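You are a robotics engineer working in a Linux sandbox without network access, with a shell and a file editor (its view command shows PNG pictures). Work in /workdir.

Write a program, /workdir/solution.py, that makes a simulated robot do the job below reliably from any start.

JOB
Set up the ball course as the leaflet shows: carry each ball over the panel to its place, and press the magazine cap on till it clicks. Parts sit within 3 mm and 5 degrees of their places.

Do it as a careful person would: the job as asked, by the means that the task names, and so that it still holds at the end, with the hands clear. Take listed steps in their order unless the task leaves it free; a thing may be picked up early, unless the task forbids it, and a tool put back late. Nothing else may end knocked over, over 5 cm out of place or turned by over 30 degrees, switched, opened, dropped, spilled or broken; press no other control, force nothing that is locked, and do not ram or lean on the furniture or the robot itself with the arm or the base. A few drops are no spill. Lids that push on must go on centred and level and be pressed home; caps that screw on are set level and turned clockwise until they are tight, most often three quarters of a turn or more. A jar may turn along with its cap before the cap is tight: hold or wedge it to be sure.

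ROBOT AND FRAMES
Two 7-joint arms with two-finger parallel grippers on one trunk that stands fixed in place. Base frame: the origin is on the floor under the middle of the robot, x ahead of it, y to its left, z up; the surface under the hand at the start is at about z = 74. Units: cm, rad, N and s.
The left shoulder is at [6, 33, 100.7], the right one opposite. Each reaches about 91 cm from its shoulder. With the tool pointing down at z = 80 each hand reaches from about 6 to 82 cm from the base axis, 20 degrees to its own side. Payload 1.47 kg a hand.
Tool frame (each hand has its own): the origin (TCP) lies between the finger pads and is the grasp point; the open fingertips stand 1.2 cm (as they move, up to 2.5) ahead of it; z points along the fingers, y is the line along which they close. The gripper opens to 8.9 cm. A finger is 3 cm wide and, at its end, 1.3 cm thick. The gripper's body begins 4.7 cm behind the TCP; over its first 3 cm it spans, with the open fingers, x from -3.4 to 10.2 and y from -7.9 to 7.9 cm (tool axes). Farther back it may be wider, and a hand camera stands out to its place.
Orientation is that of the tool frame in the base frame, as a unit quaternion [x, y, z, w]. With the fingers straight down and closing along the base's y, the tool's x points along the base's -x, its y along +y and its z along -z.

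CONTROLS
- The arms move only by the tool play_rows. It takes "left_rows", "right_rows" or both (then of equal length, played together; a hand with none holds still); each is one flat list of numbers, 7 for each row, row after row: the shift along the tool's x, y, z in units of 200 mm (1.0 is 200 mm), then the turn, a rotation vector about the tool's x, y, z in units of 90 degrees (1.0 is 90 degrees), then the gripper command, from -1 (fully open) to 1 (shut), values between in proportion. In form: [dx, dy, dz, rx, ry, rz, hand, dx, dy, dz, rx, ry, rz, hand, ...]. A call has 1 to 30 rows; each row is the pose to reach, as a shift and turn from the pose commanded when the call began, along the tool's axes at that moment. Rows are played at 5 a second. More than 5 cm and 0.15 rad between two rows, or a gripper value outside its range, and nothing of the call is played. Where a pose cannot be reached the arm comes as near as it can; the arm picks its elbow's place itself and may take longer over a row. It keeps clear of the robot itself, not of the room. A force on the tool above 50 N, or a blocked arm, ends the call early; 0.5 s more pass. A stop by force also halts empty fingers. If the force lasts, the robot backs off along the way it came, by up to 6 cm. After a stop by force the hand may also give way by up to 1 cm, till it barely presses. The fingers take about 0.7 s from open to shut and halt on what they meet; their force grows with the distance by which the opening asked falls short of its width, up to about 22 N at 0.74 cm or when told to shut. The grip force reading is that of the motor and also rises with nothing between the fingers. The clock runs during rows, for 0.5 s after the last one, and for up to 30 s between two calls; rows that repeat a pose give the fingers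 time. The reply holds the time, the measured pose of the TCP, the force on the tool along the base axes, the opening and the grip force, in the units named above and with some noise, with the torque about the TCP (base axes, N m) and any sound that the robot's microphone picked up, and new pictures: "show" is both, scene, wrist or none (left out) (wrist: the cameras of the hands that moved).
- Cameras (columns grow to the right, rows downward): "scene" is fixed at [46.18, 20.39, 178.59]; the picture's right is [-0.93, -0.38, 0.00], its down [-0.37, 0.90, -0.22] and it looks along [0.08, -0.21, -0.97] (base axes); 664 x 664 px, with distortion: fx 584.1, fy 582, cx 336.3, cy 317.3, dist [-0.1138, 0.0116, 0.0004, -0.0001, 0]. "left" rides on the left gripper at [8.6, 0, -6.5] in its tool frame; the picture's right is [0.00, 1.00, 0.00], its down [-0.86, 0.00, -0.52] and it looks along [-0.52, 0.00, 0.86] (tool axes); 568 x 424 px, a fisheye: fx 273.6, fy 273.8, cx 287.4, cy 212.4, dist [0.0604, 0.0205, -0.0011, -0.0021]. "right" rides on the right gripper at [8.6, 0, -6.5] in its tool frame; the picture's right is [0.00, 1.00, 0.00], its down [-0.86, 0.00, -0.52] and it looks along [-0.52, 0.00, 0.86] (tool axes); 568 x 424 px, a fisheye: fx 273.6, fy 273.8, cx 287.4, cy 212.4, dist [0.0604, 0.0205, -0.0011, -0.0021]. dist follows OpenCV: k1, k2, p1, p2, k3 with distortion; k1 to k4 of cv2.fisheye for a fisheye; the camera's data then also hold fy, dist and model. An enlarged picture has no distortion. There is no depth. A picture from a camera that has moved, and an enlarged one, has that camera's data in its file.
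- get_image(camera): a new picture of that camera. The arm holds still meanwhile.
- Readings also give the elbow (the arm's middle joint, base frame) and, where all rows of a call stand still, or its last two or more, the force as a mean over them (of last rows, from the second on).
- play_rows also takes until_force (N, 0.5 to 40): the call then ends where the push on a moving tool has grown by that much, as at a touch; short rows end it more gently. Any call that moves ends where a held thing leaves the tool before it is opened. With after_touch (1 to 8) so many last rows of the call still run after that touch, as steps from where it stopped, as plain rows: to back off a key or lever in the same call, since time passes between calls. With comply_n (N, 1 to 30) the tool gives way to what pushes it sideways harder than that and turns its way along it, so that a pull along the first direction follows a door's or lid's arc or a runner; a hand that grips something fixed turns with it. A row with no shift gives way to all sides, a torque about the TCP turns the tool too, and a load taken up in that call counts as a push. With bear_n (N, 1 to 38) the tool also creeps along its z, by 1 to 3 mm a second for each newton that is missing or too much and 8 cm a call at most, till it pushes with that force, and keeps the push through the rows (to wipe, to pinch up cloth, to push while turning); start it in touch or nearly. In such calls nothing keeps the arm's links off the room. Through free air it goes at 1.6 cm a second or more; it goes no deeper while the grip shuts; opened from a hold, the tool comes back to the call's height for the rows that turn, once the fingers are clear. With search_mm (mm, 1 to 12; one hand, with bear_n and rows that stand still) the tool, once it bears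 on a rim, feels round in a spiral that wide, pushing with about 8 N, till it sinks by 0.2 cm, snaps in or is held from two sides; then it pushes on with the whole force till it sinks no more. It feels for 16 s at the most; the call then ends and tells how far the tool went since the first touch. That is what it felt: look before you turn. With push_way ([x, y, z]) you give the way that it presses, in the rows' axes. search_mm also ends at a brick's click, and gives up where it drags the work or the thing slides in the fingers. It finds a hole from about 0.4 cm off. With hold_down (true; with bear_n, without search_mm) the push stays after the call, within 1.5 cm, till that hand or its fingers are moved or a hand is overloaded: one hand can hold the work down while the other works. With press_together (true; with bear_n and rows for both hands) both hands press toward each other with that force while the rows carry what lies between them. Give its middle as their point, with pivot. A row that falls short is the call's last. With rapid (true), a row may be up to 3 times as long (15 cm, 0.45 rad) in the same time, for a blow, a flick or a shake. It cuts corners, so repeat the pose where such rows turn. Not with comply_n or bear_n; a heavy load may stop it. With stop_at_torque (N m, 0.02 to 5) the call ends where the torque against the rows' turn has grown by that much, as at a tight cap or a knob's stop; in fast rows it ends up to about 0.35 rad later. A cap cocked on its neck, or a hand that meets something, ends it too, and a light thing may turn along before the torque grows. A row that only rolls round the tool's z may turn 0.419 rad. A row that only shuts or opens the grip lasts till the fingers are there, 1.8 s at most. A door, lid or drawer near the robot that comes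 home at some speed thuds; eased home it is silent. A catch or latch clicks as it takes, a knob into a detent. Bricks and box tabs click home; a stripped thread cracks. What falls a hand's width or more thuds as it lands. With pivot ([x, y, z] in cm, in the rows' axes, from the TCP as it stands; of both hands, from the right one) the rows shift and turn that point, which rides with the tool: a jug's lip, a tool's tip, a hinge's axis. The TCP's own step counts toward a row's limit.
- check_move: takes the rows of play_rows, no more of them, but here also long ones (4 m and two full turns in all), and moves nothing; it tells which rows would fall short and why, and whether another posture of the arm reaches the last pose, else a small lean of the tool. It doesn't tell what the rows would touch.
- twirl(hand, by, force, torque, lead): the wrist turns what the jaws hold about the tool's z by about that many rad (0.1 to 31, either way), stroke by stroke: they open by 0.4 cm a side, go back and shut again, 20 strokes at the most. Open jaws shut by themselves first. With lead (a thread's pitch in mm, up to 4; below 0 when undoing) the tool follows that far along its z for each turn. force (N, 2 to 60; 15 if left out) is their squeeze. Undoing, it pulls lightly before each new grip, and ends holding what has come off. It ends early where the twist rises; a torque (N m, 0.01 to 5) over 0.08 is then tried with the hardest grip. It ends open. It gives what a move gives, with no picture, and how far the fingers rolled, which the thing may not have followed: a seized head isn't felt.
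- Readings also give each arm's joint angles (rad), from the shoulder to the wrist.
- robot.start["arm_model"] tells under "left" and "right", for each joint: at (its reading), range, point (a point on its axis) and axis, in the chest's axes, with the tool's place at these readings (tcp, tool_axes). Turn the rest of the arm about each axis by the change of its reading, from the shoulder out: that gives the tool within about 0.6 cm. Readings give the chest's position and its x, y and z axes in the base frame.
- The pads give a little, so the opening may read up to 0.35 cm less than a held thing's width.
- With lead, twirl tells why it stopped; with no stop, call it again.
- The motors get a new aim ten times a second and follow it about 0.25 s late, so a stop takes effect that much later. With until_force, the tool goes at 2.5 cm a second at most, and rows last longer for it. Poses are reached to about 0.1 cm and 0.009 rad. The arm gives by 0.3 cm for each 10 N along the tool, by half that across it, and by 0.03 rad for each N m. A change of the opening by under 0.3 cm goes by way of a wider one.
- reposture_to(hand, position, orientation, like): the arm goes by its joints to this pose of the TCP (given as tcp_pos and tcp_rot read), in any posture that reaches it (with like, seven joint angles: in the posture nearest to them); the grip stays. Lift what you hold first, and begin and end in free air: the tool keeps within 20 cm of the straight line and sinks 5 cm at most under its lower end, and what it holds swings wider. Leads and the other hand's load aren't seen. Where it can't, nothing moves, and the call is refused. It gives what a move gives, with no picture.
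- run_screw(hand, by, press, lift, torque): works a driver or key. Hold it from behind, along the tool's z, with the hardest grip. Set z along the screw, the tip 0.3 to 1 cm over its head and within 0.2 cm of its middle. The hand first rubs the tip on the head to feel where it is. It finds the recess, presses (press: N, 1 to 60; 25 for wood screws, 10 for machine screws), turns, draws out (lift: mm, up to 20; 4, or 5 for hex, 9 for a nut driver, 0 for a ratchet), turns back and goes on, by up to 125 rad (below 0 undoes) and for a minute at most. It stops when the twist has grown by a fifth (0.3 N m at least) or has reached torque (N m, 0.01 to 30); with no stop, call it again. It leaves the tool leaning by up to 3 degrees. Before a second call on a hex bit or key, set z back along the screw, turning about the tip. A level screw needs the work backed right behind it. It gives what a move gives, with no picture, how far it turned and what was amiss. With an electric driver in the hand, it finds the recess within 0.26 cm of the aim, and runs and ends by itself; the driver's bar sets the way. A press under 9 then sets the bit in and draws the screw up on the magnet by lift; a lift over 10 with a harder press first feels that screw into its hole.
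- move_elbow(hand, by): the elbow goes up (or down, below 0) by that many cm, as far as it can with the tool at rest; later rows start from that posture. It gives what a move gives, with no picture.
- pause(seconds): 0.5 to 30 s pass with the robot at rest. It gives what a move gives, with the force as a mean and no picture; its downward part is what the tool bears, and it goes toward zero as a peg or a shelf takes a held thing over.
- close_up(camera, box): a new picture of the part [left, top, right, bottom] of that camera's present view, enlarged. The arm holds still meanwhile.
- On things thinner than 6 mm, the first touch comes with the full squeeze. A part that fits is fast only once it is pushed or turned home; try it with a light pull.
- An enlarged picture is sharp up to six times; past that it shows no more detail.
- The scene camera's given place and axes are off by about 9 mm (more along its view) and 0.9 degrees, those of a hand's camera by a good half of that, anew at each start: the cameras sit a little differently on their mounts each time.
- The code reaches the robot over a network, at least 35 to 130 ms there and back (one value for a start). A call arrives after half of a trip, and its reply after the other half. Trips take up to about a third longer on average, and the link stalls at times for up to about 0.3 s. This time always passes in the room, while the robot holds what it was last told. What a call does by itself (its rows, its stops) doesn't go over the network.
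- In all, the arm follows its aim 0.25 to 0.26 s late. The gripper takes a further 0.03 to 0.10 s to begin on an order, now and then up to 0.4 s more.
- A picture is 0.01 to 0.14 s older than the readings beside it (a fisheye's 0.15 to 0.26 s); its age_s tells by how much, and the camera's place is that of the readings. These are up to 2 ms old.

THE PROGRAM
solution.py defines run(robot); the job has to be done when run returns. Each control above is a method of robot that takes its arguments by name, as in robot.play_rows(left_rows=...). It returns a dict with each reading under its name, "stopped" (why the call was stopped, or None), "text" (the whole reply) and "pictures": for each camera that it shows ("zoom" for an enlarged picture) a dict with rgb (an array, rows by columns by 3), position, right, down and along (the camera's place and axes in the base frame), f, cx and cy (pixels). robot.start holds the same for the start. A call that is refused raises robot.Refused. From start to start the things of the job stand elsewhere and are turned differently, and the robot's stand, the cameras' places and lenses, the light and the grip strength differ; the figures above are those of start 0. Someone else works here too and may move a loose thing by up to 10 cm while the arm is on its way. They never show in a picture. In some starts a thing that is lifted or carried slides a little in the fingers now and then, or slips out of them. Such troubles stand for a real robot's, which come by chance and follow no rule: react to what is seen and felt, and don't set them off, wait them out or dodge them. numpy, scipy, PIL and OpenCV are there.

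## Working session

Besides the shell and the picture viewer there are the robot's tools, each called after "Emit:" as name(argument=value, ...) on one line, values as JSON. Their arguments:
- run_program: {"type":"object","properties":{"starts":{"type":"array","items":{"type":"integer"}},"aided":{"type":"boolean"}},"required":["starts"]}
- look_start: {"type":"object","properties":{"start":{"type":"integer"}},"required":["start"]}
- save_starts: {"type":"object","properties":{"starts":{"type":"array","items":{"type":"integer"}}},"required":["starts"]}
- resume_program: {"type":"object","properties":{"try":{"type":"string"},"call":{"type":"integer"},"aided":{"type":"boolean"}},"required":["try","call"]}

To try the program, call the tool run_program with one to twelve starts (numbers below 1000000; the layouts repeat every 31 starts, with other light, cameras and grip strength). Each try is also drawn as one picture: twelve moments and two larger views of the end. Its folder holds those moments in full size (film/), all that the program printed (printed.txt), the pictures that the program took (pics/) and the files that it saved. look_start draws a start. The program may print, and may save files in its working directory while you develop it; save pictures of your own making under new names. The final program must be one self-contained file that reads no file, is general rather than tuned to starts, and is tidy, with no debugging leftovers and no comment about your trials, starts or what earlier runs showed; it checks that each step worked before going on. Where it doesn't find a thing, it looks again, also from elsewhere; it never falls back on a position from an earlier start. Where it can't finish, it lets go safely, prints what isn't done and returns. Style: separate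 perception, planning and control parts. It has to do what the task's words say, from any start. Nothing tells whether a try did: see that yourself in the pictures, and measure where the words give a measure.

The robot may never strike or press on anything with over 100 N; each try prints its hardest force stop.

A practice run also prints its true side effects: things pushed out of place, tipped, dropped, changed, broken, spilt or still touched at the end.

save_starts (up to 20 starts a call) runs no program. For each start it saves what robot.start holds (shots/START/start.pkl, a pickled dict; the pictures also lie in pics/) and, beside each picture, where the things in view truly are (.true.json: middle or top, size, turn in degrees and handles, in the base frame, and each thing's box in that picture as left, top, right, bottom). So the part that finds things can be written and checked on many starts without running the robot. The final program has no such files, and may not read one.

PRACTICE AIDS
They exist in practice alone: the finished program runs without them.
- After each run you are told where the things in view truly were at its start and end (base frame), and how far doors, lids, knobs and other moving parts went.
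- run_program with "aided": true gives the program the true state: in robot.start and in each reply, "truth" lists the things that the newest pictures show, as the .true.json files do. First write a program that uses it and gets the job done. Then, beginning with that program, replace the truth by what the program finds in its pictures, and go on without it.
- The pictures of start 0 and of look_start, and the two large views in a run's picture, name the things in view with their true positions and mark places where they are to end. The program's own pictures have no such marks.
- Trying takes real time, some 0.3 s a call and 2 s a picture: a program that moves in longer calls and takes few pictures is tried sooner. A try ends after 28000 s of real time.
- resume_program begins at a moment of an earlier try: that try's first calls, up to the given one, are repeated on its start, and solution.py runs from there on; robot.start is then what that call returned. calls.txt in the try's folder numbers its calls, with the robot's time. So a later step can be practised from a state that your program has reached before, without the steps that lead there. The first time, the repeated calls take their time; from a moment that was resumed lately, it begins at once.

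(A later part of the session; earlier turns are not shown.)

```bash
cd /workdir; cat src/h_job.py | head -520
```

```text
class Lookout:
    """Takes the cameras where they are needed and keeps the map of the table up to date.

    A station of the left hand is the offset from the panel that it looks at, its yaw, its tilt and its distance.
    """
    WIDE = (((-8, 24, 0), 0, 33, 46), ((4, 34, 0), 25, 50, 48))
    CLOSE = (((0, 2, 3), 40, 35, 33), ((0, 2, 3), -95, 35, 33))

    def __init__(self, rig):
        self.rig, self.table, self.watcher = rig, None, None
        self.swerves = itertools.cycle((0, -1, 1))

    def travel(self, goals):
        """Takes empty hands to the given poses, over everything that is known."""
        rig, routes = self.rig, {}
        if self.watcher in goals:
            self.watcher = None
        for side, goal in goals.items():
            if not rig.tool(side).near(goal, 1, 3):
                body = [HAND_BODY, fingers(max(rig.opening(side), rig.asked_opening[side]))]
                routes[side] = Room(self.table).flight(side, [rig.tool(side), goal], body) if self.table else [goal]
        if routes:
            rig.move(routes, "quick")

    def park(self, *sides):
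        """Takes empty hands out of the way, and frees an arm that is wound up or gets stuck."""
        self.travel({side: parking(side) for side in sides})
        for side in sides:
            if self.rig.wrist_flipped(side) or not self.is_parked(side):
                self.unwind(side, parking(side))
            if not self.is_parked(side):
                raise Setback(f"the {side} arm is stuck")

    def is_parked(self, side):
        return self.rig.tool(side).near(parking(side), 6, 25)

    def unwind(self, side, goal):
        """Takes an empty hand to the goal by a detour that unwinds the arm's joints."""
        self.travel({side: parking(side)})
        if not self.is_parked(side):
            self.rig.shift({side: 10 * Z}, "steady")
        self.rig.stretch(side)
        self.travel({side: goal})

    def tour(self, middle, enlarge=False):
        """Goes round the table with both hands, a little differently each time, and returns the views."""
        rig, views, swerve = self.rig, [], next(self.swerves)

        def station(side, offset, yaw, tilt, distance):
            target = middle + np.multiply(offset, (1, SIDES[side], 1)) + 4 * swerve * X
            return drawn_in(side, viewpoint(target, (yaw + 12 * swerve) * SIDES[side], tilt, distance))

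        rig.asked_opening = dict.fromkeys(SIDES, OPEN)
        for stop in self.WIDE:
            self.travel({side: station(side, *stop) for side in SIDES})
            views += [rig.look(side) for side in SIDES]
        for side, stop in itertools.product(reversed(SIDES), self.CLOSE):
            self.travel({side: station(side, *stop), other(side): parking(other(side))})
            views.append(rig.look(side))
            if enlarge:
                views.append(rig.close_up(side, middle + grid((-8, 8), (-17, 17), [Panel.TOP])))
        self.park(*SIDES)
        return views + [rig.look("scene")]

    def find_panel(self):
        """Finds the panel, calibrates the cameras on it, and returns the plain views that were taken for that."""
        rig = self.rig
        guess, share = rough_panel(rig.start_views())
        rig.shift({side: max(110 - rig.tool(side).p[2], 0) * Z for side in SIDES}, "quick", rest=0)
        for _ in range(3):
            if share < 0.3:
                self.travel({side: stance((40, 22 * sign, 115), 0, 35) for side, sign in SIDES.items()})
                guess, share = rough_panel([rig.look(camera) for camera in rig.cameras])
            if guess is not None:
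                views = self.tour(guess.p, enlarge=True)
                panel, agreeing = calibrate(views, guess)
                if all(sum(view.camera.name == side for view in agreeing) >= 3 for side in SIDES):
                    self.table = Table(panel)
                    return [view for view in views if view.plain and (view.camera.name in SIDES or view in agreeing)]
            share = 0.0
        raise Setback("the panel was not found")

    def search(self, views, things):
        """Looks for the things all over the table, first where they were last seen and where they belong."""
        table = self.table
        search = Search(table, views, table.panel.p[:2] + (8, -8), (42, 62))
        for thing in things:
            hints = [table.poses.pop(thing)] if thing in table.poses else []
            hints += [step.target(table) for step in STEPS
                      if step.thing is thing and step.carrier in table.poses and not step.fall]
            if thing is PARTS_RACK and PLATE in table.poses:
                hints += [table.poses[PLATE] @ spin @ PartsRack.SLOT.inverse() for spin in spins(180)]
            pose = search.find(thing, hints)
            if pose is not None:
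                table.poses[thing] = pose

    def survey(self):
        self.search(self.find_panel(), (LEAFLET, BINDER, BALL_RACK, PLATE, PARTS_RACK, *PARTS[1:]))

    def take_stock(self):
        """Looks round the table, makes sure of what has been placed and finds everything else anew."""
        table = self.table
        self.park(*SIDES)
        for step in open_steps(table)[:1]:
            if step.fall:
                self.peek(step, "left")
        views, settled = self.tour(table.panel.p), set()
        for step in reversed(STEPS):
            if step.is_done(table):
                vouched_for = step.fall or step.thing in settled
                if vouched_for or table.examine(step.thing, [table.poses[step.thing]], views, 0).edges > 0.3:
                    settled |= {step.thing, step.carrier}
        if open_steps(table) or not settled >= set(PARTS):
            self.search(views, [thing for thing in (BALL_RACK, PARTS_RACK, *PARTS) if thing not in settled])

    def check_around(self, side, thing):
        """Looks from above whether the thing and its loose neighbours have been moved. Returns those that have."""
        table, view, moved = self.table, self.rig.look(side), []
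        middle, loose = table.poses[thing].p, [step.thing for step in open_steps(table)]
        for near in [thing] + [t for t in loose if t is not thing and t in table.poses]:
            before = table.poses[near]
            if near is thing or np.linalg.norm(before.p - middle) < 26 and table.shows(near, view):
                sighting = table.examine(near, [before], [view], 0.44)
                if near is thing and sighting.plausible:
                    table.poses[near] = sighting.pose
                elif near is thing or sighting.edges < 0.3:
                    pose = Search(table, [view], before.p[:2], (20, 20)).find(near)
                    if pose is not None:
                        table.poses[near] = pose
                        moved += [] if pose.near(before, 0.5, 360) else [near]
        return moved

    def pinpoint(self, side, thing):
        """Measures a loose thing from close by, in an enlarged view or a plain one. Returns whether it is there."""
        before = self.table.poses[thing]
        sighting = self.table.examine(thing, [before], [self.rig.close_up(side, before(thing.skin))], 0.66, STANDING)
        if not sighting.plausible:
            sighting = self.table.examine(thing, [before], [self.rig.look(side)], 0.66, STANDING)
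        if sighting.plausible:
            self.table.poses[thing] = sighting.pose
        return sighting.plausible

    def watch(self, side, seat, holder):
        """Brings the free hand's camera to the side of the seat, if its arm can get there and back."""
        for tool in itertools.islice(plan_watch(self.table, side, seat, holder), 5):
            if self.rig.can_follow(side, [tool, parking(side)]):
                self.rig.asked_opening[side] = OPEN
                self.travel({side: tool})
                self.watcher = side
                return

    def close_ups(self, side, thing, pose):
        return [self.rig.close_up(camera, pose(thing.skin), 1.5) for camera in (side, self.watcher) if camera]

    def measure_grip(self, side, thing, grip):
        """The held thing's pose in the tool frame."""
        tool = self.rig.tool(side)
        sighting = self.table.examine_held(thing, clamped(thing, grip), self.close_ups(side, thing, tool @ grip))
        if sighting.edges < 0.25:
            raise Setback(f"the {thing} does not show between the fingers")
        return clamped(thing, tool.inverse() @ sighting.pose)

    def confirm(self, side, thing, left_at):
        """Notes the pose of a thing that has just been let go, if it shows there."""
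        sighting = self.table.examine(thing, [left_at], self.close_ups(side, thing, left_at), 0.3, FREE)
        if sighting.plausible:
            self.table.poses[thing] = sighting.pose

    def peek(self, step, side):
        """Looks down the tube, and notes the step's ball there if it lies on top."""
        mouth, target = self.table.poses[TUBE](Tube.HEIGHT * Z), step.target(self.table)
        self.travel({side: viewpoint(mouth, azimuth(mouth - SHOULDERS[side]), 31, 20)})
        if self.table.colour_of(self.rig.look(side), target(0.8 * spokes(12))) == step.thing.colour:
            self.table.poses[step.thing] = target


class Handler:
    """Picks things up, carries them and puts them in their seats.

    While the hand on `side` holds a `thing`, `grip` is that thing's pose in the tool frame, `width` its width
    between the fingers and `origin` the seat and the stop where it can be put back.
    """

    def __init__(self, rig, lookout):
        self.rig, self.lookout, self.table = rig, lookout, lookout.table
        self.refused = []
        self.side = self.thing = self.grip = self.width = self.origin = None

    @property
    def holding(self):
        return self.thing is not None and abs(self.rig.opening(self.side) - self.width + 0.1) < 0.4

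    @property
    def held_pose(self):
        return self.rig.tool(self.side) @ self.grip

    def height_over(self, seat):
        return (self.held_pose.p - seat.pose.p)[2]

    def check_hold(self):
        if self.thing is not None and not self.holding:
            raise Setback(f"the {self.thing} slipped out of the fingers")

    def go(self, route, pace, stop=None, **options):
        """Moves the working hand. Returns whether a touch ended the move; raises where anything else went wrong."""
        for poses in (route, route[-1:]):
            stopped = self.rig.move({self.side: poses}, pace, **options)["stopped"]
            self.check_hold()
            if stopped and "until_force" not in options:
                raise Setback(stopped)
            if stopped or self.rig.tool(self.side).near(route[-1], 1.0, 4):
                return bool(stopped)
        self.refused.append((self.side, stop.tool if stop else route[-1]))
        raise Setback("the arm fell short of a pose")

    def shift(self, vector, pace, **options):
        self.rig.shift({self.side: vector}, pace, **options)
        self.check_hold()

    def line_up(self, tool, point, within):
        """Takes out what a move to the tool pose has left sideways at a point of the tool frame."""
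        for _ in range(3):
            error = tool(point) - self.rig.tool(self.side)(point)
            if np.hypot(*error[:2]) > within:
                self.shift(error, "slow", rest=1)

    def beyond_reach(self, plan, seat):
        """The first stop of the plan that the arm would not get to from where it is, or None."""
        side, pick = plan.side, plan.pick.tool
        if not self.rig.can_follow(side, [pick]):
            return plan.pick
        route = [pick, leaned(side, pick.shifted(10 * Z)), *self.waypoints(seat, plan.place), plan.place.tool]
        return None if self.rig.can_follow(side, route) else plan.place

    def set_out(self, seat):
        """Plans the transfer and takes the hand to high above the thing. Returns the plan."""
        for _ in range(5):
            plan = plan_transfer(self.table, seat, self.refused)
            if plan is None:
                break
            side = self.side = plan.side
            self.lookout.park(other(side))
            self.rig.asked_opening[side] = plan.pick.opening
            self.lookout.travel({side: plan.pick.tool})
            if self.beyond_reach(plan, seat):
                self.lookout.unwind(side, plan.pick.tool)
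            if not (stop := self.beyond_reach(plan, seat)):
                return plan
            self.refused.append((side, stop.tool))
        raise Setback(f"no hand can take the {seat.thing} to its place")

    def approach(self, seat):
        """Brings the open fingers right over the thing, following it if it is moved meanwhile. Returns the plan."""
        table, thing = self.table, seat.thing
        misses = 0
        for _ in range(6):
            plan, planned_at = self.set_out(seat), table.poses[thing]
            if self.lookout.check_around(self.side, thing):
                continue
            pick = plan.pick
            tool = following(thing, pick.tool, planned_at, table.poses[thing])
            top = thing.solids.placed(table.poses[thing]).bounds()[1][2]
            over = leaned(self.side, raised(tool, [fingers(pick.opening)], top + 1.5))
            if self.go([over], "slow", pick, until_force=6):
                self.refused.append((self.side, pick.tool))
                raise Setback(f"the hand met something on its way to the {thing}")
            if self.lookout.pinpoint(self.side, thing):
                tool = following(thing, pick.tool, planned_at, table.poses[thing])
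                return plan._replace(pick=pick._replace(tool=tool))
            misses += 1
            if misses == 2:
                break
        raise Setback(f"the {thing} is no longer where it was")

    def take(self, seat):
        """Picks the thing up. Returns the stop that was planned for leaving it."""
        rig, thing = self.rig, seat.thing
        plan = self.approach(seat)
        touched = self.go([plan.pick.tool.shifted(2 * Z), plan.pick.tool], "feel", plan.pick, rest=1, until_force=5)
        if touched and not rig.tool(self.side).near(plan.pick.tool, 0.25, 4):
            self.refused.append((self.side, plan.pick.tool))
            raise Setback(f"the fingers met something on their way to the {thing}")
        self.line_up(plan.pick.tool, 0 * Z, 0.12)
        rig.set_fingers(self.side, 0)
        start = self.table.poses.pop(thing)
        self.thing, self.grip = thing, clamped(thing, rig.tool(self.side).inverse() @ start)
        self.width, self.origin = plan.width, (on_level(thing, start), plan.pick)
        if not self.holding:
            raise Setback(f"the fingers did not close on the {thing}")
        self.go([rig.tool(self.side).shifted(3 * Z)], "slow", rest=1)
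        taken, self.grip = self.grip, self.lookout.measure_grip(self.side, thing, self.grip)
        aside, _, outward = (self.grip @ taken.inverse())(Z) - Z
        if outward > 1.2 or abs(aside) > 2.0:
            raise Setback(f"the {thing} slid in the fingers")
        return plan.place

    def take_fallen_plate(self, seat):
        """One hand lifts the plate by its long edges and holds it out, the other takes it by its top edge.

        Returns the stop for leaving it.
        """
        rig, meeting = self.rig, plan_meeting(self.table, self.refused)
        stop = self.take(meeting)
        giver, taker = self.side, other(self.side)
        self.carry(meeting, stop, watched=False)
        self.go([stance(stop.tool.p, 0, 0, -45 * SIDES[giver])], "steady")
        self.grip = self.lookout.measure_grip(giver, PLATE, self.grip)
        plate = self.held_pose
        tool, stop = plan_takeover(self.table, seat, taker, plate, rig.tool(giver))
        if tool is None or not self.pinch(taker, tool):
            raise Setback("the plate could not be handed over")
        rig.set_fingers(giver, OPEN)
        rig.shift({giver: -8 * rig.tool(giver).axis}, "slow")
        self.side, self.grip, self.width = taker, clamped(PLATE, rig.tool(taker).inverse() @ plate), PLATE.width
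        self.origin = seat, stop
        return stop

    def pinch(self, side, tool):
        """Shuts the free hand on the plate that is held out to it. Draws back, and tells so, if it misses."""
        rig = self.rig
        rig.asked_opening[side] = 3.0
        self.lookout.travel({side: tool @ Pose(-9 * Z)})
        rig.move({side: [tool]}, "slow", until_force=4)
        if rig.tool(side).near(tool, 0.6, 4):
            rig.set_fingers(side, 0)
            if abs(rig.opening(side) - PLATE.width) < 0.4:
                return True
        rig.set_fingers(side, 3.0)
        rig.shift({side: -9 * tool.axis}, "slow")
        return False

    def hover(self, seat, stop):
        return leaned(self.side, stop.tool.shifted((seat.depth + 3) * Z))

    def waypoints(self, seat, stop):
        over = self.hover(seat, stop)
        return [*(leaned(self.side, Pose((*point[:2], over.p[2]), over.R)) for point in seat.by_way_of), over]

    def carry(self, seat, stop, watched=True):
        """Carries the thing, no higher than need be, to above its seat. A ball needs no watching by the other hand."""
        side = self.side
        self.lookout.park(other(side))
        route = [self.rig.tool(side), *self.waypoints(seat, stop)]
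        body = [HAND_BODY, fingers(self.width), self.thing.solids.placed(self.grip)]
        level = max(lowest(tool, body) for tool in (route[0], route[-1]))
        self.go(Room(self.table).flight(side, route, body, level) + route[-1:], "steady", stop)
        if watched and not isinstance(self.thing, Ball):
            self.lookout.watch(other(side), seat, stop.tool)

    def aim(self, seat, stop):
        """Looks how the thing sits in the fingers. Returns the stop that seats it."""
        for _ in range(4):
            self.grip = self.lookout.measure_grip(self.side, self.thing, self.grip)
            planned, stop = stop, plan_place(self.table, seat, self.side, self.grip, stop)
            if stop is None:
                raise Setback(f"the {self.thing} has turned too far in the fingers")
            if stop.tool.near(planned.tool, 1.0, 4):
                break
            if stop.tool.near(planned.tool, 8, 30):
                self.go([self.hover(seat, stop)], "slow", stop)
            else:
                self.carry(seat, stop)
        return stop

    def lower(self, seat, stop, goal):
        """Leads the thing into its seat and pushes it home, unless it catches on the way in."""
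        first, *lead = lead_in(seat, goal)
        self.go([first], "slow", stop, rest=1)
        self.line_up(first, self.grip.p, 0.06)
        if seat.depth > 1:
            if self.go(lead, "creep", stop, rest=0, until_force=7):
                return
            self.go([goal.shifted(0.4 * Z)], "feel", stop, rest=0, until_force=10)
        beyond = 0.5 + 0.06 * seat.push if seat.push else 0.0
        self.shift(-(self.height_over(seat) + beyond) * Z, "creep", rest=1, until_force=seat.push or 4)

    def is_seated(self, seat):
        if isinstance(self.thing, Ball):
            return self.height_over(seat) < (1.2 if seat.push else 2.0)
        self.grip = self.lookout.measure_grip(self.side, self.thing, self.grip)
        return is_at(self.thing, self.held_pose, seat.pose, 0.6 if self.thing is CAP else 0.35, 4.5)

    def put(self, seat, stop):
        """Seats the thing, lets go of it and raises the hand. Returns where the thing was left."""
        for aside in (0 * X, 0 * X, 0 * X, *(0.15 * spokes(4))):
            stop = self.aim(seat, stop)
            self.lower(seat, stop, stop.tool.shifted(aside))
            if self.is_seated(seat):
                break
            self.shift((seat.depth + 2 - self.height_over(seat)) * Z, "slow")
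        else:
            raise Setback(f"the {self.thing} did not go in")
        left_at = self.held_pose
        self.rig.set_fingers(self.side, stop.opening)
        self.thing = None
        self.go([leaned(self.side, self.rig.tool(self.side).shifted(rise * Z)) for rise in (3.5, 7)], "slow")
        return left_at

    def press_cap(self):
        """Presses on the middle of the cap with the shut fingertips."""
        self.side, stop = plan_press(self.table)
        if stop is None:
            raise Setback("no hand can press the cap")
        self.lookout.park(other(self.side))
        self.rig.asked_opening[self.side] = 0.0
        self.lookout.travel({self.side: stop.tool})
        self.go([stop.tool.shifted(1.5 * Z)], "slow", stop)
        self.shift(-4.0 * Z, "creep", rest=1, until_force=28)
        self.go([stop.tool.shifted(2 * Z)], "slow", stop, rest=0)
        self.rig.asked_opening[self.side] = OPEN
        self.go([leaned(self.side, stop.tool.shifted(7 * Z))], "slow", stop)

    def clear_out(self):
        """After a setback: puts back what is still held, opens the fingers and raises the hand."""
        rig = self.rig
        if self.holding:
            seat, stop = self.origin
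            if np.hypot(*(self.held_pose.p - seat.pose.p)[:2]) > 1.5:
                with suppress(Setback):
                    self.carry(seat, stop)
                    self.table.poses[seat.thing] = self.put(seat, stop)
            if self.holding:
                rig.shift({self.side: -(self.height_over(seat) + 1) * Z}, "feel", until_force=4)
                self.table.poses[seat.thing] = seat.pose
        if self.side:
            rig.set_fingers(self.side, min(OPEN, max(rig.opening(self.side), rig.asked_opening[self.side] - 1.5) + 1.5))
            rig.shift({self.side: 3 * Z}, "slow", rest=0)
        self.thing = None


# ======================================================================================
# The job
# ======================================================================================

def attempt(action, *arguments):
    """Tells whether the action went through. No trouble may keep the hands from letting go safely afterwards."""
    try:
        action(*arguments)
    except Exception as trouble:
        print(f"Setback: {trouble}.")
        return False
    return True


class Job:
    """Works through the leaflet's steps."""
    MOST_TRIES = 6
    MOST_CLEARINGS = 5

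    def __init__(self, robot):
        self.rig = Rig(robot)
        self.lookout = Lookout(self.rig)
        self.handler = None
        self.clearings = 0
        self.cap_pressed = False

    @property
    def table(self):
        return self.lookout.table

    def is_done(self, step):
        return self.table is not None and step.is_done(self.table) and (step.thing is not CAP or self.cap_pressed)

    def to_do(self):
        return [step for step in STEPS if not self.is_done(step)]

    def make_room(self):
        """Moves things that are, or will be, hard to get at or in the way to the bare table."""
        handler = self.handler
        while self.clearings < self.MOST_CLEARINGS and (seat := plan_clearing(self.table, handler.refused)):
            self.clearings += 1
            stop = handler.take(seat)
            handler.carry(seat, stop)
            self.lookout.confirm(handler.side, seat.thing, handler.put(seat, stop))

    def bring(self, step):
        """Takes the step's thing to its place and looks whether it is there."""
        handler, thing = self.handler, step.thing
        if thing not in self.table.poses:
            raise Setback(f"the {thing} was not found")
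        self.make_room()
        seat = step.seat(self.table)
        fallen_plate = thing is PLATE and is_lying(thing, self.table.poses[thing])
        stop = handler.take_fallen_plate(seat) if fallen_plate else handler.take(seat)
        handler.carry(seat, stop)
        left_at = handler.put(seat, stop)
        if step.fall:
            self.lookout.peek(step, handler.side)
        else:
            self.lookout.confirm(handler.side, thing, left_at)

    def close_magazine(self, step):
        """Puts the cap on, and presses it once more if it has not clicked or does not sit right."""
        if not step.is_done(self.table, 2.0, 20):
            clicks = self.rig.clicks
            self.bring(step)
            self.cap_pressed = self.rig.clicks > clicks
        if not self.is_done(step) and step.is_done(self.table, 2.0, 20):
            self.handler.press_cap()
            self.cap_pressed = True
            del self.table.poses[CAP]
            self.lookout.confirm(self.handler.side, CAP, step.target(self.table))

    def take_step(self, step):
        if step.thing is CAP:
            self.close_magazine(step)
        else:
            self.bring(step)
        if not self.is_done(step):
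            raise Setback(f"the {step.thing} does not show at its place")

    def work(self):
        """Takes the open steps in their order, and looks everything over after a setback and at the end."""
        tries = Counter()
        while (steps := self.to_do()) and tries[steps[0].thing] < self.MOST_TRIES:
            tries[steps[0].thing] += 1
            if not attempt(self.take_step, steps[0]):
                attempt(self.handler.clear_out)
```

```bash
cd /workdir; tail -18 src/h_job.py; cat src/f_plan.py
```

```text
            tries[steps[0].thing] += 1
            if not attempt(self.take_step, steps[0]):
                attempt(self.handler.clear_out)
            elif self.to_do():
                continue
            attempt(self.lookout.take_stock)

    def run(self):
        """Returns the things that are not at their places in the end."""
        if attempt(self.lookout.survey):
            self.handler = Handler(self.rig, self.lookout)
            self.work()
        return [step.thing for step in self.to_do()]


def run(robot):
    left = Job(robot).run()
    print("Not in place: " + ", ".join(map(str, left)) if left else "The ball course is set up.")


class Seat(NamedTuple):
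    """Where the hand is to leave a thing.

    `depth` is how far above that the thing comes clear of its holder, `push` how hard to push it there,
    `by_way_of` lists points that it has to pass over, and `sides` the hands that may bring it.
    """
    thing: Thing
    pose: Pose
    depth: float
    push: float
    by_way_of: tuple = ()
    sides: tuple = tuple(SIDES)


def on_level(thing, pose):
    """A seat on the table or on a rack."""
    return Seat(thing, pose, 0.6, 3.0) if isinstance(thing, Ball) else Seat(thing, pose, 2.0, 6.0)


class Step(NamedTuple):
    """A step of the leaflet: the thing's place on its carrier, and how far it is to fall there from the hand."""
    thing: Thing
    carrier: Thing
    place: Pose
    depth: float
    push: float
    fall: float = 0.0

    def target(self, table):
        return table.poses[self.carrier] @ self.place

    def seat(self, table):
        over_panel = (table.panel(2 * Y),) if isinstance(self.thing, Ball) else ()
        return Seat(self.thing, self.target(table) @ Pose(self.fall * Z), self.depth, self.push, over_panel)

    def is_done(self, table, cm=0.35, degrees=4.5):
        known = self.thing in table.poses and self.carrier in table.poses
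        return known and is_at(self.thing, table.poses[self.thing], self.target(table), cm, degrees)


def is_at(thing, pose, target, cm, degrees):
    lean = 0 if isinstance(thing, Ball) else angle_between(pose.axis, target.axis)
    return np.linalg.norm(pose(thing.middle) - target(thing.middle)) < cm and lean < degrees


def in_tube(ball, layer):
    height = (2 * layer + 1) * Ball.RADIUS
    return Step(ball, TUBE, Pose(height * Z), 0.6, 0.0, Tube.HEIGHT + 1.4 - height)


def on_stand(ball, stand):
    return Step(ball, stand, Pose((stand.height + np.sqrt(Ball.RADIUS ** 2 - Stand.HOLLOW ** 2)) * Z), 0.6, 3.0)


def in_socket(thing, mouth, depth=Panel.SOCKET_DEPTH):
    return Step(thing, PANEL, Pose(mouth - depth * Z), depth, 8.0)


STEPS = (in_socket(PLATE, Panel.GUIDE_MOUTH, Panel.GUIDE_MOUTH[2] - Panel.TOP),
         in_socket(TUBE, Panel.TUBE_MOUTH),
         in_tube(BLACK, 0), in_tube(WHITE, 1), in_tube(RED, 2),
         Step(CAP, TUBE, Pose((Tube.HEIGHT - Cap.SKIRT) * Z), Cap.SKIRT, 20.0),
         in_socket(SHORT_STAND, Panel.NEAR_MOUTH), in_socket(TALL_STAND, Panel.FAR_MOUTH),
         on_stand(ORANGE, SHORT_STAND), on_stand(GREEN, TALL_STAND))


def open_steps(table):
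    return [step for step in STEPS if not step.is_done(table)]


class Stop(NamedTuple):
    """A tool pose at which to take or leave a thing, how wide the fingers open there and how much room they have."""
    cost: float
    tool: Pose
    opening: float
    gap: float


class Transfer(NamedTuple):
    """Which hand is to carry a thing, the thing's width between its fingers, and where it takes and leaves it."""
    cost: float
    side: str
    width: float
    pick: Stop
    place: Stop

    @property
    def roomy(self):
        return self.pick.gap > 0.45


def spins(step):
    return [Pose(R=turn(Z, yaw)) for yaw in range(0, 360, step)]


class Hold(NamedTuple):
    """A tool pose in a thing's frame, the thing's width between the fingers there, and what speaks against it."""
    tool: Pose
    width: float
    drawback: float


def hold(frame, width, bite, tilt=0.0, aside=0.0, drawback=0.0):
    """The hold from above a frame whose origin lies `bite` behind the fingertips and `aside` off the pads' middle."""
    return Hold(frame @ stance(0 * Z, 0, tilt) @ Pose((-aside, 0, bite - tip_reach(width))), width, drawback)


def by_top_edge(along, tilt=0.0):
    return hold(Pose((along, 0, Plate.HEIGHT - 1.2)), Plate.width, 1.8, tilt, drawback=0.4 * abs(along))


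def by_cap_side(tilt):
    """The fingertips stay above the cap's lower edge however the hand is tilted."""
    height = 0.35 + 0.85 * np.sin(np.radians(abs(tilt)))
    return hold(Pose(height * Z), CAP.width, 0, tilt, -0.7 * np.clip(tilt / 15, -1, 1))


def holds_of(thing):
    """The ways to hold a thing, and the turns that leave the thing as it is."""
    tilts = (0, 7, 14, 21, 30, 40, 50, 60, 70, 80, 90, -10, -25, -45, -60, -75, -90)
    if isinstance(thing, Ball):
        return ([hold(Pose(), thing.width, 0.9)],
                [spin @ Pose(R=turn(Y, -tilt) @ turn(X, roll)) for spin in spins(10)
                 for tilt in (0, 6, 12, 18, 25, 32, 40, -10) for roll in (0, -11, 11)])
    if thing is PLATE:
        pinches = [by_top_edge(along, tilt) for along in (0, 2.5, -2.5) for tilt in (0, 10, 20, -10, -20)]
        spans = [hold(Pose((along, 0, thing.HEIGHT / 2), turn(X, roll)), thing.HEIGHT, bite, drawback=3 - 20 * bite)
                 for along in (3.2, -3.2, 4.6, -4.6, 1.8, -1.8) for roll in (90, -90) for bite in (0.15, 0.0)]
        return pinches + spans, spins(180)
    if thing is CAP:
        return [by_cap_side(tilt) for tilt in (0, 6, 12, 18, 24, 30, 36, -8, -16)], spins(10)
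    if thing is TUBE:
        return [hold(Pose((thing.HEIGHT - 1.8) * Z), thing.width, 1.6, tilt) for tilt in tilts], spins(10)
    by_cup = [hold(Pose(thing.handle), thing.width, 1.3, tilt) for tilt in tilts]
    by_rim = [hold(Pose(thing.handle, turn(X, roll)), thing.CUP_HEIGHT, -0.95, drawback=3.0) for roll in (90, -90)]
    return by_cup + by_rim, spins(10)


def forearm(side, tool):
    """Roughly the room that the forearm takes."""
    wrist = wrist_of(side, tool.p, tool.axis)
    return cylinder(5.5, (-4, 25)).placed(Pose(wrist, aligning(Z, SHOULDERS[side] - wrist)))


def raised(tool, body, level):
    """The tool pose, lifted till no part of the body is below the level."""
    return tool.shifted(max(0.0, level - lowest(tool, body)) * Z)


class Room:
    """What the hand has to keep clear of. At CRUISE it clears whatever may stand loose on the table."""
    CRUISE = TABLE + 15.0
    FAR = 2.0

    def __init__(self, table, without=None, more=()):
        self.clouds = [pose(thing.skin) for thing, pose in table.poses.items() if thing is not without] + list(more)
        self.lows, self.highs = np.array([(cloud.min(0), cloud.max(0)) for cloud in self.clouds]).swapaxes(0, 1)

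    def gaps(self, side, tool, body):
        """How far the body (a list of solids in the tool frame) and the forearm keep from each thing and the table."""
        return self.gaps_of([part.placed(tool) for part in body] + [forearm(side, tool)])

    def gaps_of(self, all_solids):
        """Like gaps, for a list of solids in the base frame."""
        gaps = np.full(len(self.clouds) + 1, self.FAR)
        for solids in all_solids:
            low, high = solids.bounds()
            gaps[-1] = min(gaps[-1], 2 * (low[2] - TABLE))
            low, high = low - self.FAR, high + self.FAR
            for i in np.flatnonzero(((self.highs > low) & (self.lows < high)).all(1)):
                near = self.clouds[i][((self.clouds[i] > low) & (self.clouds[i] < high)).all(1)]
                gaps[i] = solids.distance(near).min(initial=gaps[i])
        return gaps

    def flight(self, side, tools, body, level=CRUISE):
        """A clear route over the given tool poses, on which the body stays at this level or higher."""
        best = (-np.inf, None)
        for height in np.arange(level, self.CRUISE + 19, 1.5):
            route = [leaned(side, raised(tool, body, height)) for tool in tools]
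            samples = sweep([stance_of(side, tool) for tool in route], 3.0, 15.0)
            gap = min(self.gaps(side, tool, body).min() for tool in samples)
            if gap > best[0] + 0.1:
                best = gap, route
            if gap >= self.FAR:
                break
        return best[1]


def posture_costs(side, tools, rise):
    """How awkward each pose is for the arm, which must be able to rise from it; infinite where it cannot be taken."""
    position, axes = np.array([tool.p for tool in tools]), np.array([tool.R for tool in tools])
    spare = np.minimum(*(reach_left(side, position + lift * Z, axes[:, :, 2]) for lift in (0, rise)))
    outward, heading = position - SHOULDERS[side], np.cross(Z, axes[:, :, 1])
    twist = abs(wrap(np.degrees(np.arctan2(heading[:, 1], heading[:, 0]) - np.arctan2(outward[:, 1], outward[:, 0]))))
    tilt = np.degrees(np.arccos(np.clip(-axes[:, 2, 2], -1, 1)))
    roll = np.degrees(np.arcsin(np.clip(abs(axes[:, 2, 1]), 0, 1)))
    crossing = ramp(-SIDES[side] * position[:, 1], 12, 40)
    costs = (1 - ramp(spare, 0.5, 5)) ** 2 + 1.5 * (twist / MOST_TWIST) ** 3 + tilt / 40 + roll / 15 + crossing
    return np.where((spare > 0.5) & (twist < MOST_TWIST) & (tilt < 92) & (roll < 25), costs, np.inf)


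def best_stop(room, side, tools, rise, openings, bound=MOST_COST, drawbacks=0.0):
    """The best of some tool poses, if it costs less than the bound. `openings` lists (cost, opening) to choose from."""
    best, costs = None, posture_costs(side, tools, rise) + drawbacks
    bodies = [[HAND_BODY, fingers(opening)] for _, opening in openings]
    for rank, i in enumerate(np.argsort(costs)):
        if costs[i] >= bound or best and rank > 50 * best.cost:
            break
        for (extra, opening), body in zip(openings, bodies):
            if costs[i] + extra < bound:
                gaps = room.gaps(side, tools[i], body)
                total = costs[i] + extra + 3 * ((1 - gaps / room.FAR) ** 2).sum()
                if gaps.min() > 0.15 and total < bound:
                    best, bound = Stop(total, tools[i], opening, gaps.min()), total - 0.1
    return best


def plan_transfer(table, seat, refused=(), any_roomy=False):
    """Chooses the arm and the tool poses that take a thing to its seat, or returns None.

    `refused` lists sides and tool poses that have turned out not to work. With `any_roomy` the search ends
    at the first plan that leaves the fingers room.
    """
    thing, start = seat.thing, table.poses[seat.thing]
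    room, (holds, turns), best = Room(table, thing), holds_of(thing), None
    lifting_gap = room.gaps_of([thing.solids.placed(start.shifted(3.5 * Z))]).min()
    if isinstance(thing, Ball):
        start = Pose(start.p)

    def stop(side, pose, way, rise, openings, bound, drawback=0.0):
        tools = [pose @ spin @ way for spin in turns]
        failed = [any(side == hand and tool.near(tried, 1.0, 20) for hand, tried in refused) for tool in tools]
        return best_stop(room, side, tools, rise, openings, bound, drawback + np.where(failed, np.inf, 0.0))

    for (way, width, drawback), side in itertools.product(holds, seat.sides):
        bound = best.cost if best else MOST_COST
        narrow, usual, wide = np.minimum(width + np.array([1.2, 1.5, 2.4]), OPEN)
        pick = stop(side, start, way, 4.0, [(0, wide), (0.8, narrow)], bound, drawback)
        place = pick and stop(side, seat.pose, way, seat.depth + 2, [(0, usual)], bound - pick.cost)
        if place:
            best = Transfer(pick.cost + place.cost, side, width, pick._replace(gap=min(pick.gap, lifting_gap)), place)
            if any_roomy and best.roomy:
                break
    return best


def plan_meeting(table, refused):
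    """The seat in mid-air where a hand best holds the fallen plate, its top edge toward the other hand."""
    seats = [Seat(PLATE, Pose((46, 0, 100), turn(X, 90 * sign)) @ Pose(-PLATE.middle), 0.0, 0.0, sides=(side,))
             for side, sign in SIDES.items()]
    return min(seats, key=lambda seat: plan.cost if (plan := plan_transfer(table, seat, refused)) else np.inf)


def plan_takeover(table, seat, side, plate, holder):
    """Where a hand takes the plate by its top edge, beside the fingers at `holder`, and the stop that then seats it."""
    for tilt in (0, 10, -10, 20, -20):
        tools = [plate @ spin @ by_top_edge(along, tilt).tool for spin in spins(180) for along in (2.5, -2.5)]
        tool = max(tools, key=lambda pose: np.linalg.norm(pose.p - holder.p) + pose.R[:, 0] @ holder.R[:, 0])
        seating = [seat.pose @ spin @ plate.inverse() @ tool for spin in spins(180)]
        if stop := best_stop(Room(table), side, seating, seat.depth + 2, [(0, PLATE.width + 1.5)]):
            return tool, stop
    return None, None


def will_have_room(table, step, refused):
    """Tells whether the hand will get at the step's thing easily once the steps before it are done."""
    for earlier in itertools.takewhile(lambda other_step: other_step is not step, STEPS):
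        if not earlier.is_done(table):
            table = table.with_thing(earlier.thing, earlier.target(table))
    plan = plan_transfer(table, step.seat(table), refused, any_roomy=True)
    return plan is not None and plan.roomy


def free_spots(table, thing, radius):
    """A few places on the bare table, beside or in front of the panel, that lie that far from everything else."""
    spots = table.panel(grid(np.arange(radius - 23, 7, 2), np.arange(-44, 39, 2), [0]))
    room = np.minimum(table.solids(without=[thing]).distance(spots + Z), 10) - 0.01 * abs(spots[:, 1])
    chosen = []
    for spot in spots[np.argsort(-room)][:np.count_nonzero(room > radius)]:
        if len(chosen) < 3 and all(np.linalg.norm(spot - taken) > 15 for taken in chosen):
            chosen.append(spot)
    return chosen


def stopovers(table, thing, refused):
    """Seats on the bare table that a hand can take the thing to: upright or, if it lies, lying another way round."""
    lying = is_lying(thing, table.poses[thing])
    poses = [thing.rests[0][0].shifted(spot) for spot in free_spots(table, thing, 5)]
    poses += [rest.shifted(spot) for spot in free_spots(table, thing, 8) for rest in thing.rests[-1][::6] if lying]
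    for seat in (on_level(thing, pose) for pose in poses):
        plan = plan_transfer(table, seat, refused, any_roomy=True)
        if plan and (plan.roomy or lying):
            yield seat


def plan_clearing(table, refused):
    """A seat on the bare table for a thing that would be hard to get at in its turn or is in another's way, or None."""
    steps = [step for step in STEPS if step.thing in table.poses and not step.is_done(table, 2.0, 20)]
    for number, step in enumerate(steps):
        if will_have_room(table, step, refused):
            continue
        for mover in steps[number:]:
            if mover.thing is not PLATE and table.poses[mover.thing].near(table.poses[step.thing], 14, 360):
                for seat in stopovers(table, mover.thing, refused):
                    after = table.with_thing(mover.thing, seat.pose)
                    if all(will_have_room(after, helped, refused) for helped in (step, mover)):
                        return seat
    return None


def plan_watch(table, side, seat, holder):
    """Yields, best first, where the free hand may stand to see a thing from the side while the other hand seats it."""
    arm = join([join([HAND_BODY, fingers(seat.thing.width)]).placed(holder), forearm(other(side), holder)])
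    room = Room(table, more=[arm._replace(half=arm.half + 4.0).skin(3.0)])
    screens = join([table.solids(without=[TUBE]), arm])
    points = seat.pose(seat.thing.skin[::7]) + 0.5 * seat.depth * Z
    tools, drawbacks = [], []
    for bearing, slant in itertools.product(range(0, 360, 15), (52, 62)):
        sight, facing = turn(Z, bearing) @ turn(Y, -slant) @ -Z, stance((0, 0, 0), bearing, slant + 9)
        tool = facing.shifted(points.mean(0) - 30 * sight - facing(CAMERA_MOUNT.p))
        tool = raised(tool, [HAND_BODY, fingers(OPEN)], Room.CRUISE)
        hidden = screens.hides(points, tool(CAMERA_MOUNT.p)).mean()
        cramped = 1 - ramp(np.linalg.norm(wrist_of(side, tool.p, tool.axis) - SHOULDERS[side]), 20, 32)
        tools.append(tool)
        drawbacks.append(4 * hidden + 3 * (1 - abs(sight @ holder.R[:, 1])) + 3 * cramped)
    while stop := best_stop(room, side, tools, 0.0, [(0, OPEN)], drawbacks=np.array(drawbacks)):
        yield stop.tool
        drawbacks = np.where([tool.near(stop.tool, 10, 20) for tool in tools], np.inf, drawbacks)


def plan_press(table):
    """The arm, and the tool pose that sets its shut fingertips on the middle of the cap."""
    top, room = table.poses[CAP](Cap.HEIGHT * Z), Room(table, CAP)
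    tools = [stance(top, yaw, tilt) @ Pose((1.55 if tilt else 0, 0, -tip_reach(0)))
             for yaw in range(0, 360, 15) for tilt in (0, 8, 16, 24, 32)]
    stops = {side: best_stop(room, side, tools, 3.0, [(0, 0.0)]) for side in SIDES}
    side = min(SIDES, key=lambda side: stops[side].cost if stops[side] else np.inf)
    return side, stops[side]


def clamped(thing, grip):
    """The pose in the tool frame that the closing fingers give a thing: centred and square between the pads."""
    if not isinstance(thing, Ball):
        normal = grip.R[:, 1] if thing is PLATE and abs(grip.R[1, 1]) > 0.7 else grip.axis
        grip = Pose(R=aligning(normal, normal * (Y if abs(normal[1]) > 0.7 else X + Z))) @ grip
    return grip.shifted(-grip(thing.handle) * Y)


def following(thing, tool, before, after):
    """The tool pose, turned no more than need be, that stands to the thing at `after` as `tool` did at `before`."""
    return squared_up(thing, tool, tool.inverse() @ before, after)


def squared_up(thing, tool, grip, goal):
    """The tool pose nearest to the given one that puts the held thing at the goal."""
    held = tool @ grip
    if isinstance(thing, Ball):
        correction = np.eye(3)
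    elif thing is PLATE:
        correction = max((goal.R @ spin.R @ held.R.T for spin in spins(180)), key=np.trace)
    else:
        correction = aligning(held.axis, goal.axis)
    return Pose(goal.p - correction @ tool.R @ grip.p, correction @ tool.R)


def plan_place(table, seat, side, grip, planned):
    """The stop that seats a thing as it now sits in the fingers, or None. The planned one is kept if it still does."""
    room, kept = Room(table, seat.thing), squared_up(seat.thing, planned.tool, grip, seat.pose)
    in_reach = reach_left(side, kept.p + seat.depth * Z, kept.axis) > -0.3
    if in_reach and room.gaps(side, kept, [HAND_BODY, fingers(planned.opening)]).min() > 0:
        return planned._replace(tool=kept)
    way = Pose(-grip.p @ DOWNWARD, DOWNWARD) if isinstance(seat.thing, Ball) else grip.inverse()
    tools = [seat.pose @ spin @ way for spin in holds_of(seat.thing)[1]]
    return best_stop(room, side, tools, seat.depth + 1, [(0, planned.opening)])


def lead_in(seat, goal):
    """The tool poses that lead a thing from just over its holder into it; the tool seats it at `goal`.

    The plate goes in with one corner first, and leans that on its guide while the other corner follows.
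    """
    if seat.thing is not PLATE:
        return [goal.shifted((seat.depth + z) * Z) for z in (0.4, -0.5)]
    corner, lean = -6 * X, turn(Y, -4)
    path = [Pose(corner + (x, 0, seat.depth + z), lean) @ Pose(-corner)
            for x, z in ((0.17, 0.4), (0.17, -0.5), (-0.16, -0.5), (-0.12, -1.3))]
    return [seat.pose @ pose @ seat.pose.inverse() @ goal for pose in (*path, Pose((seat.depth - 1.3) * Z))]
```

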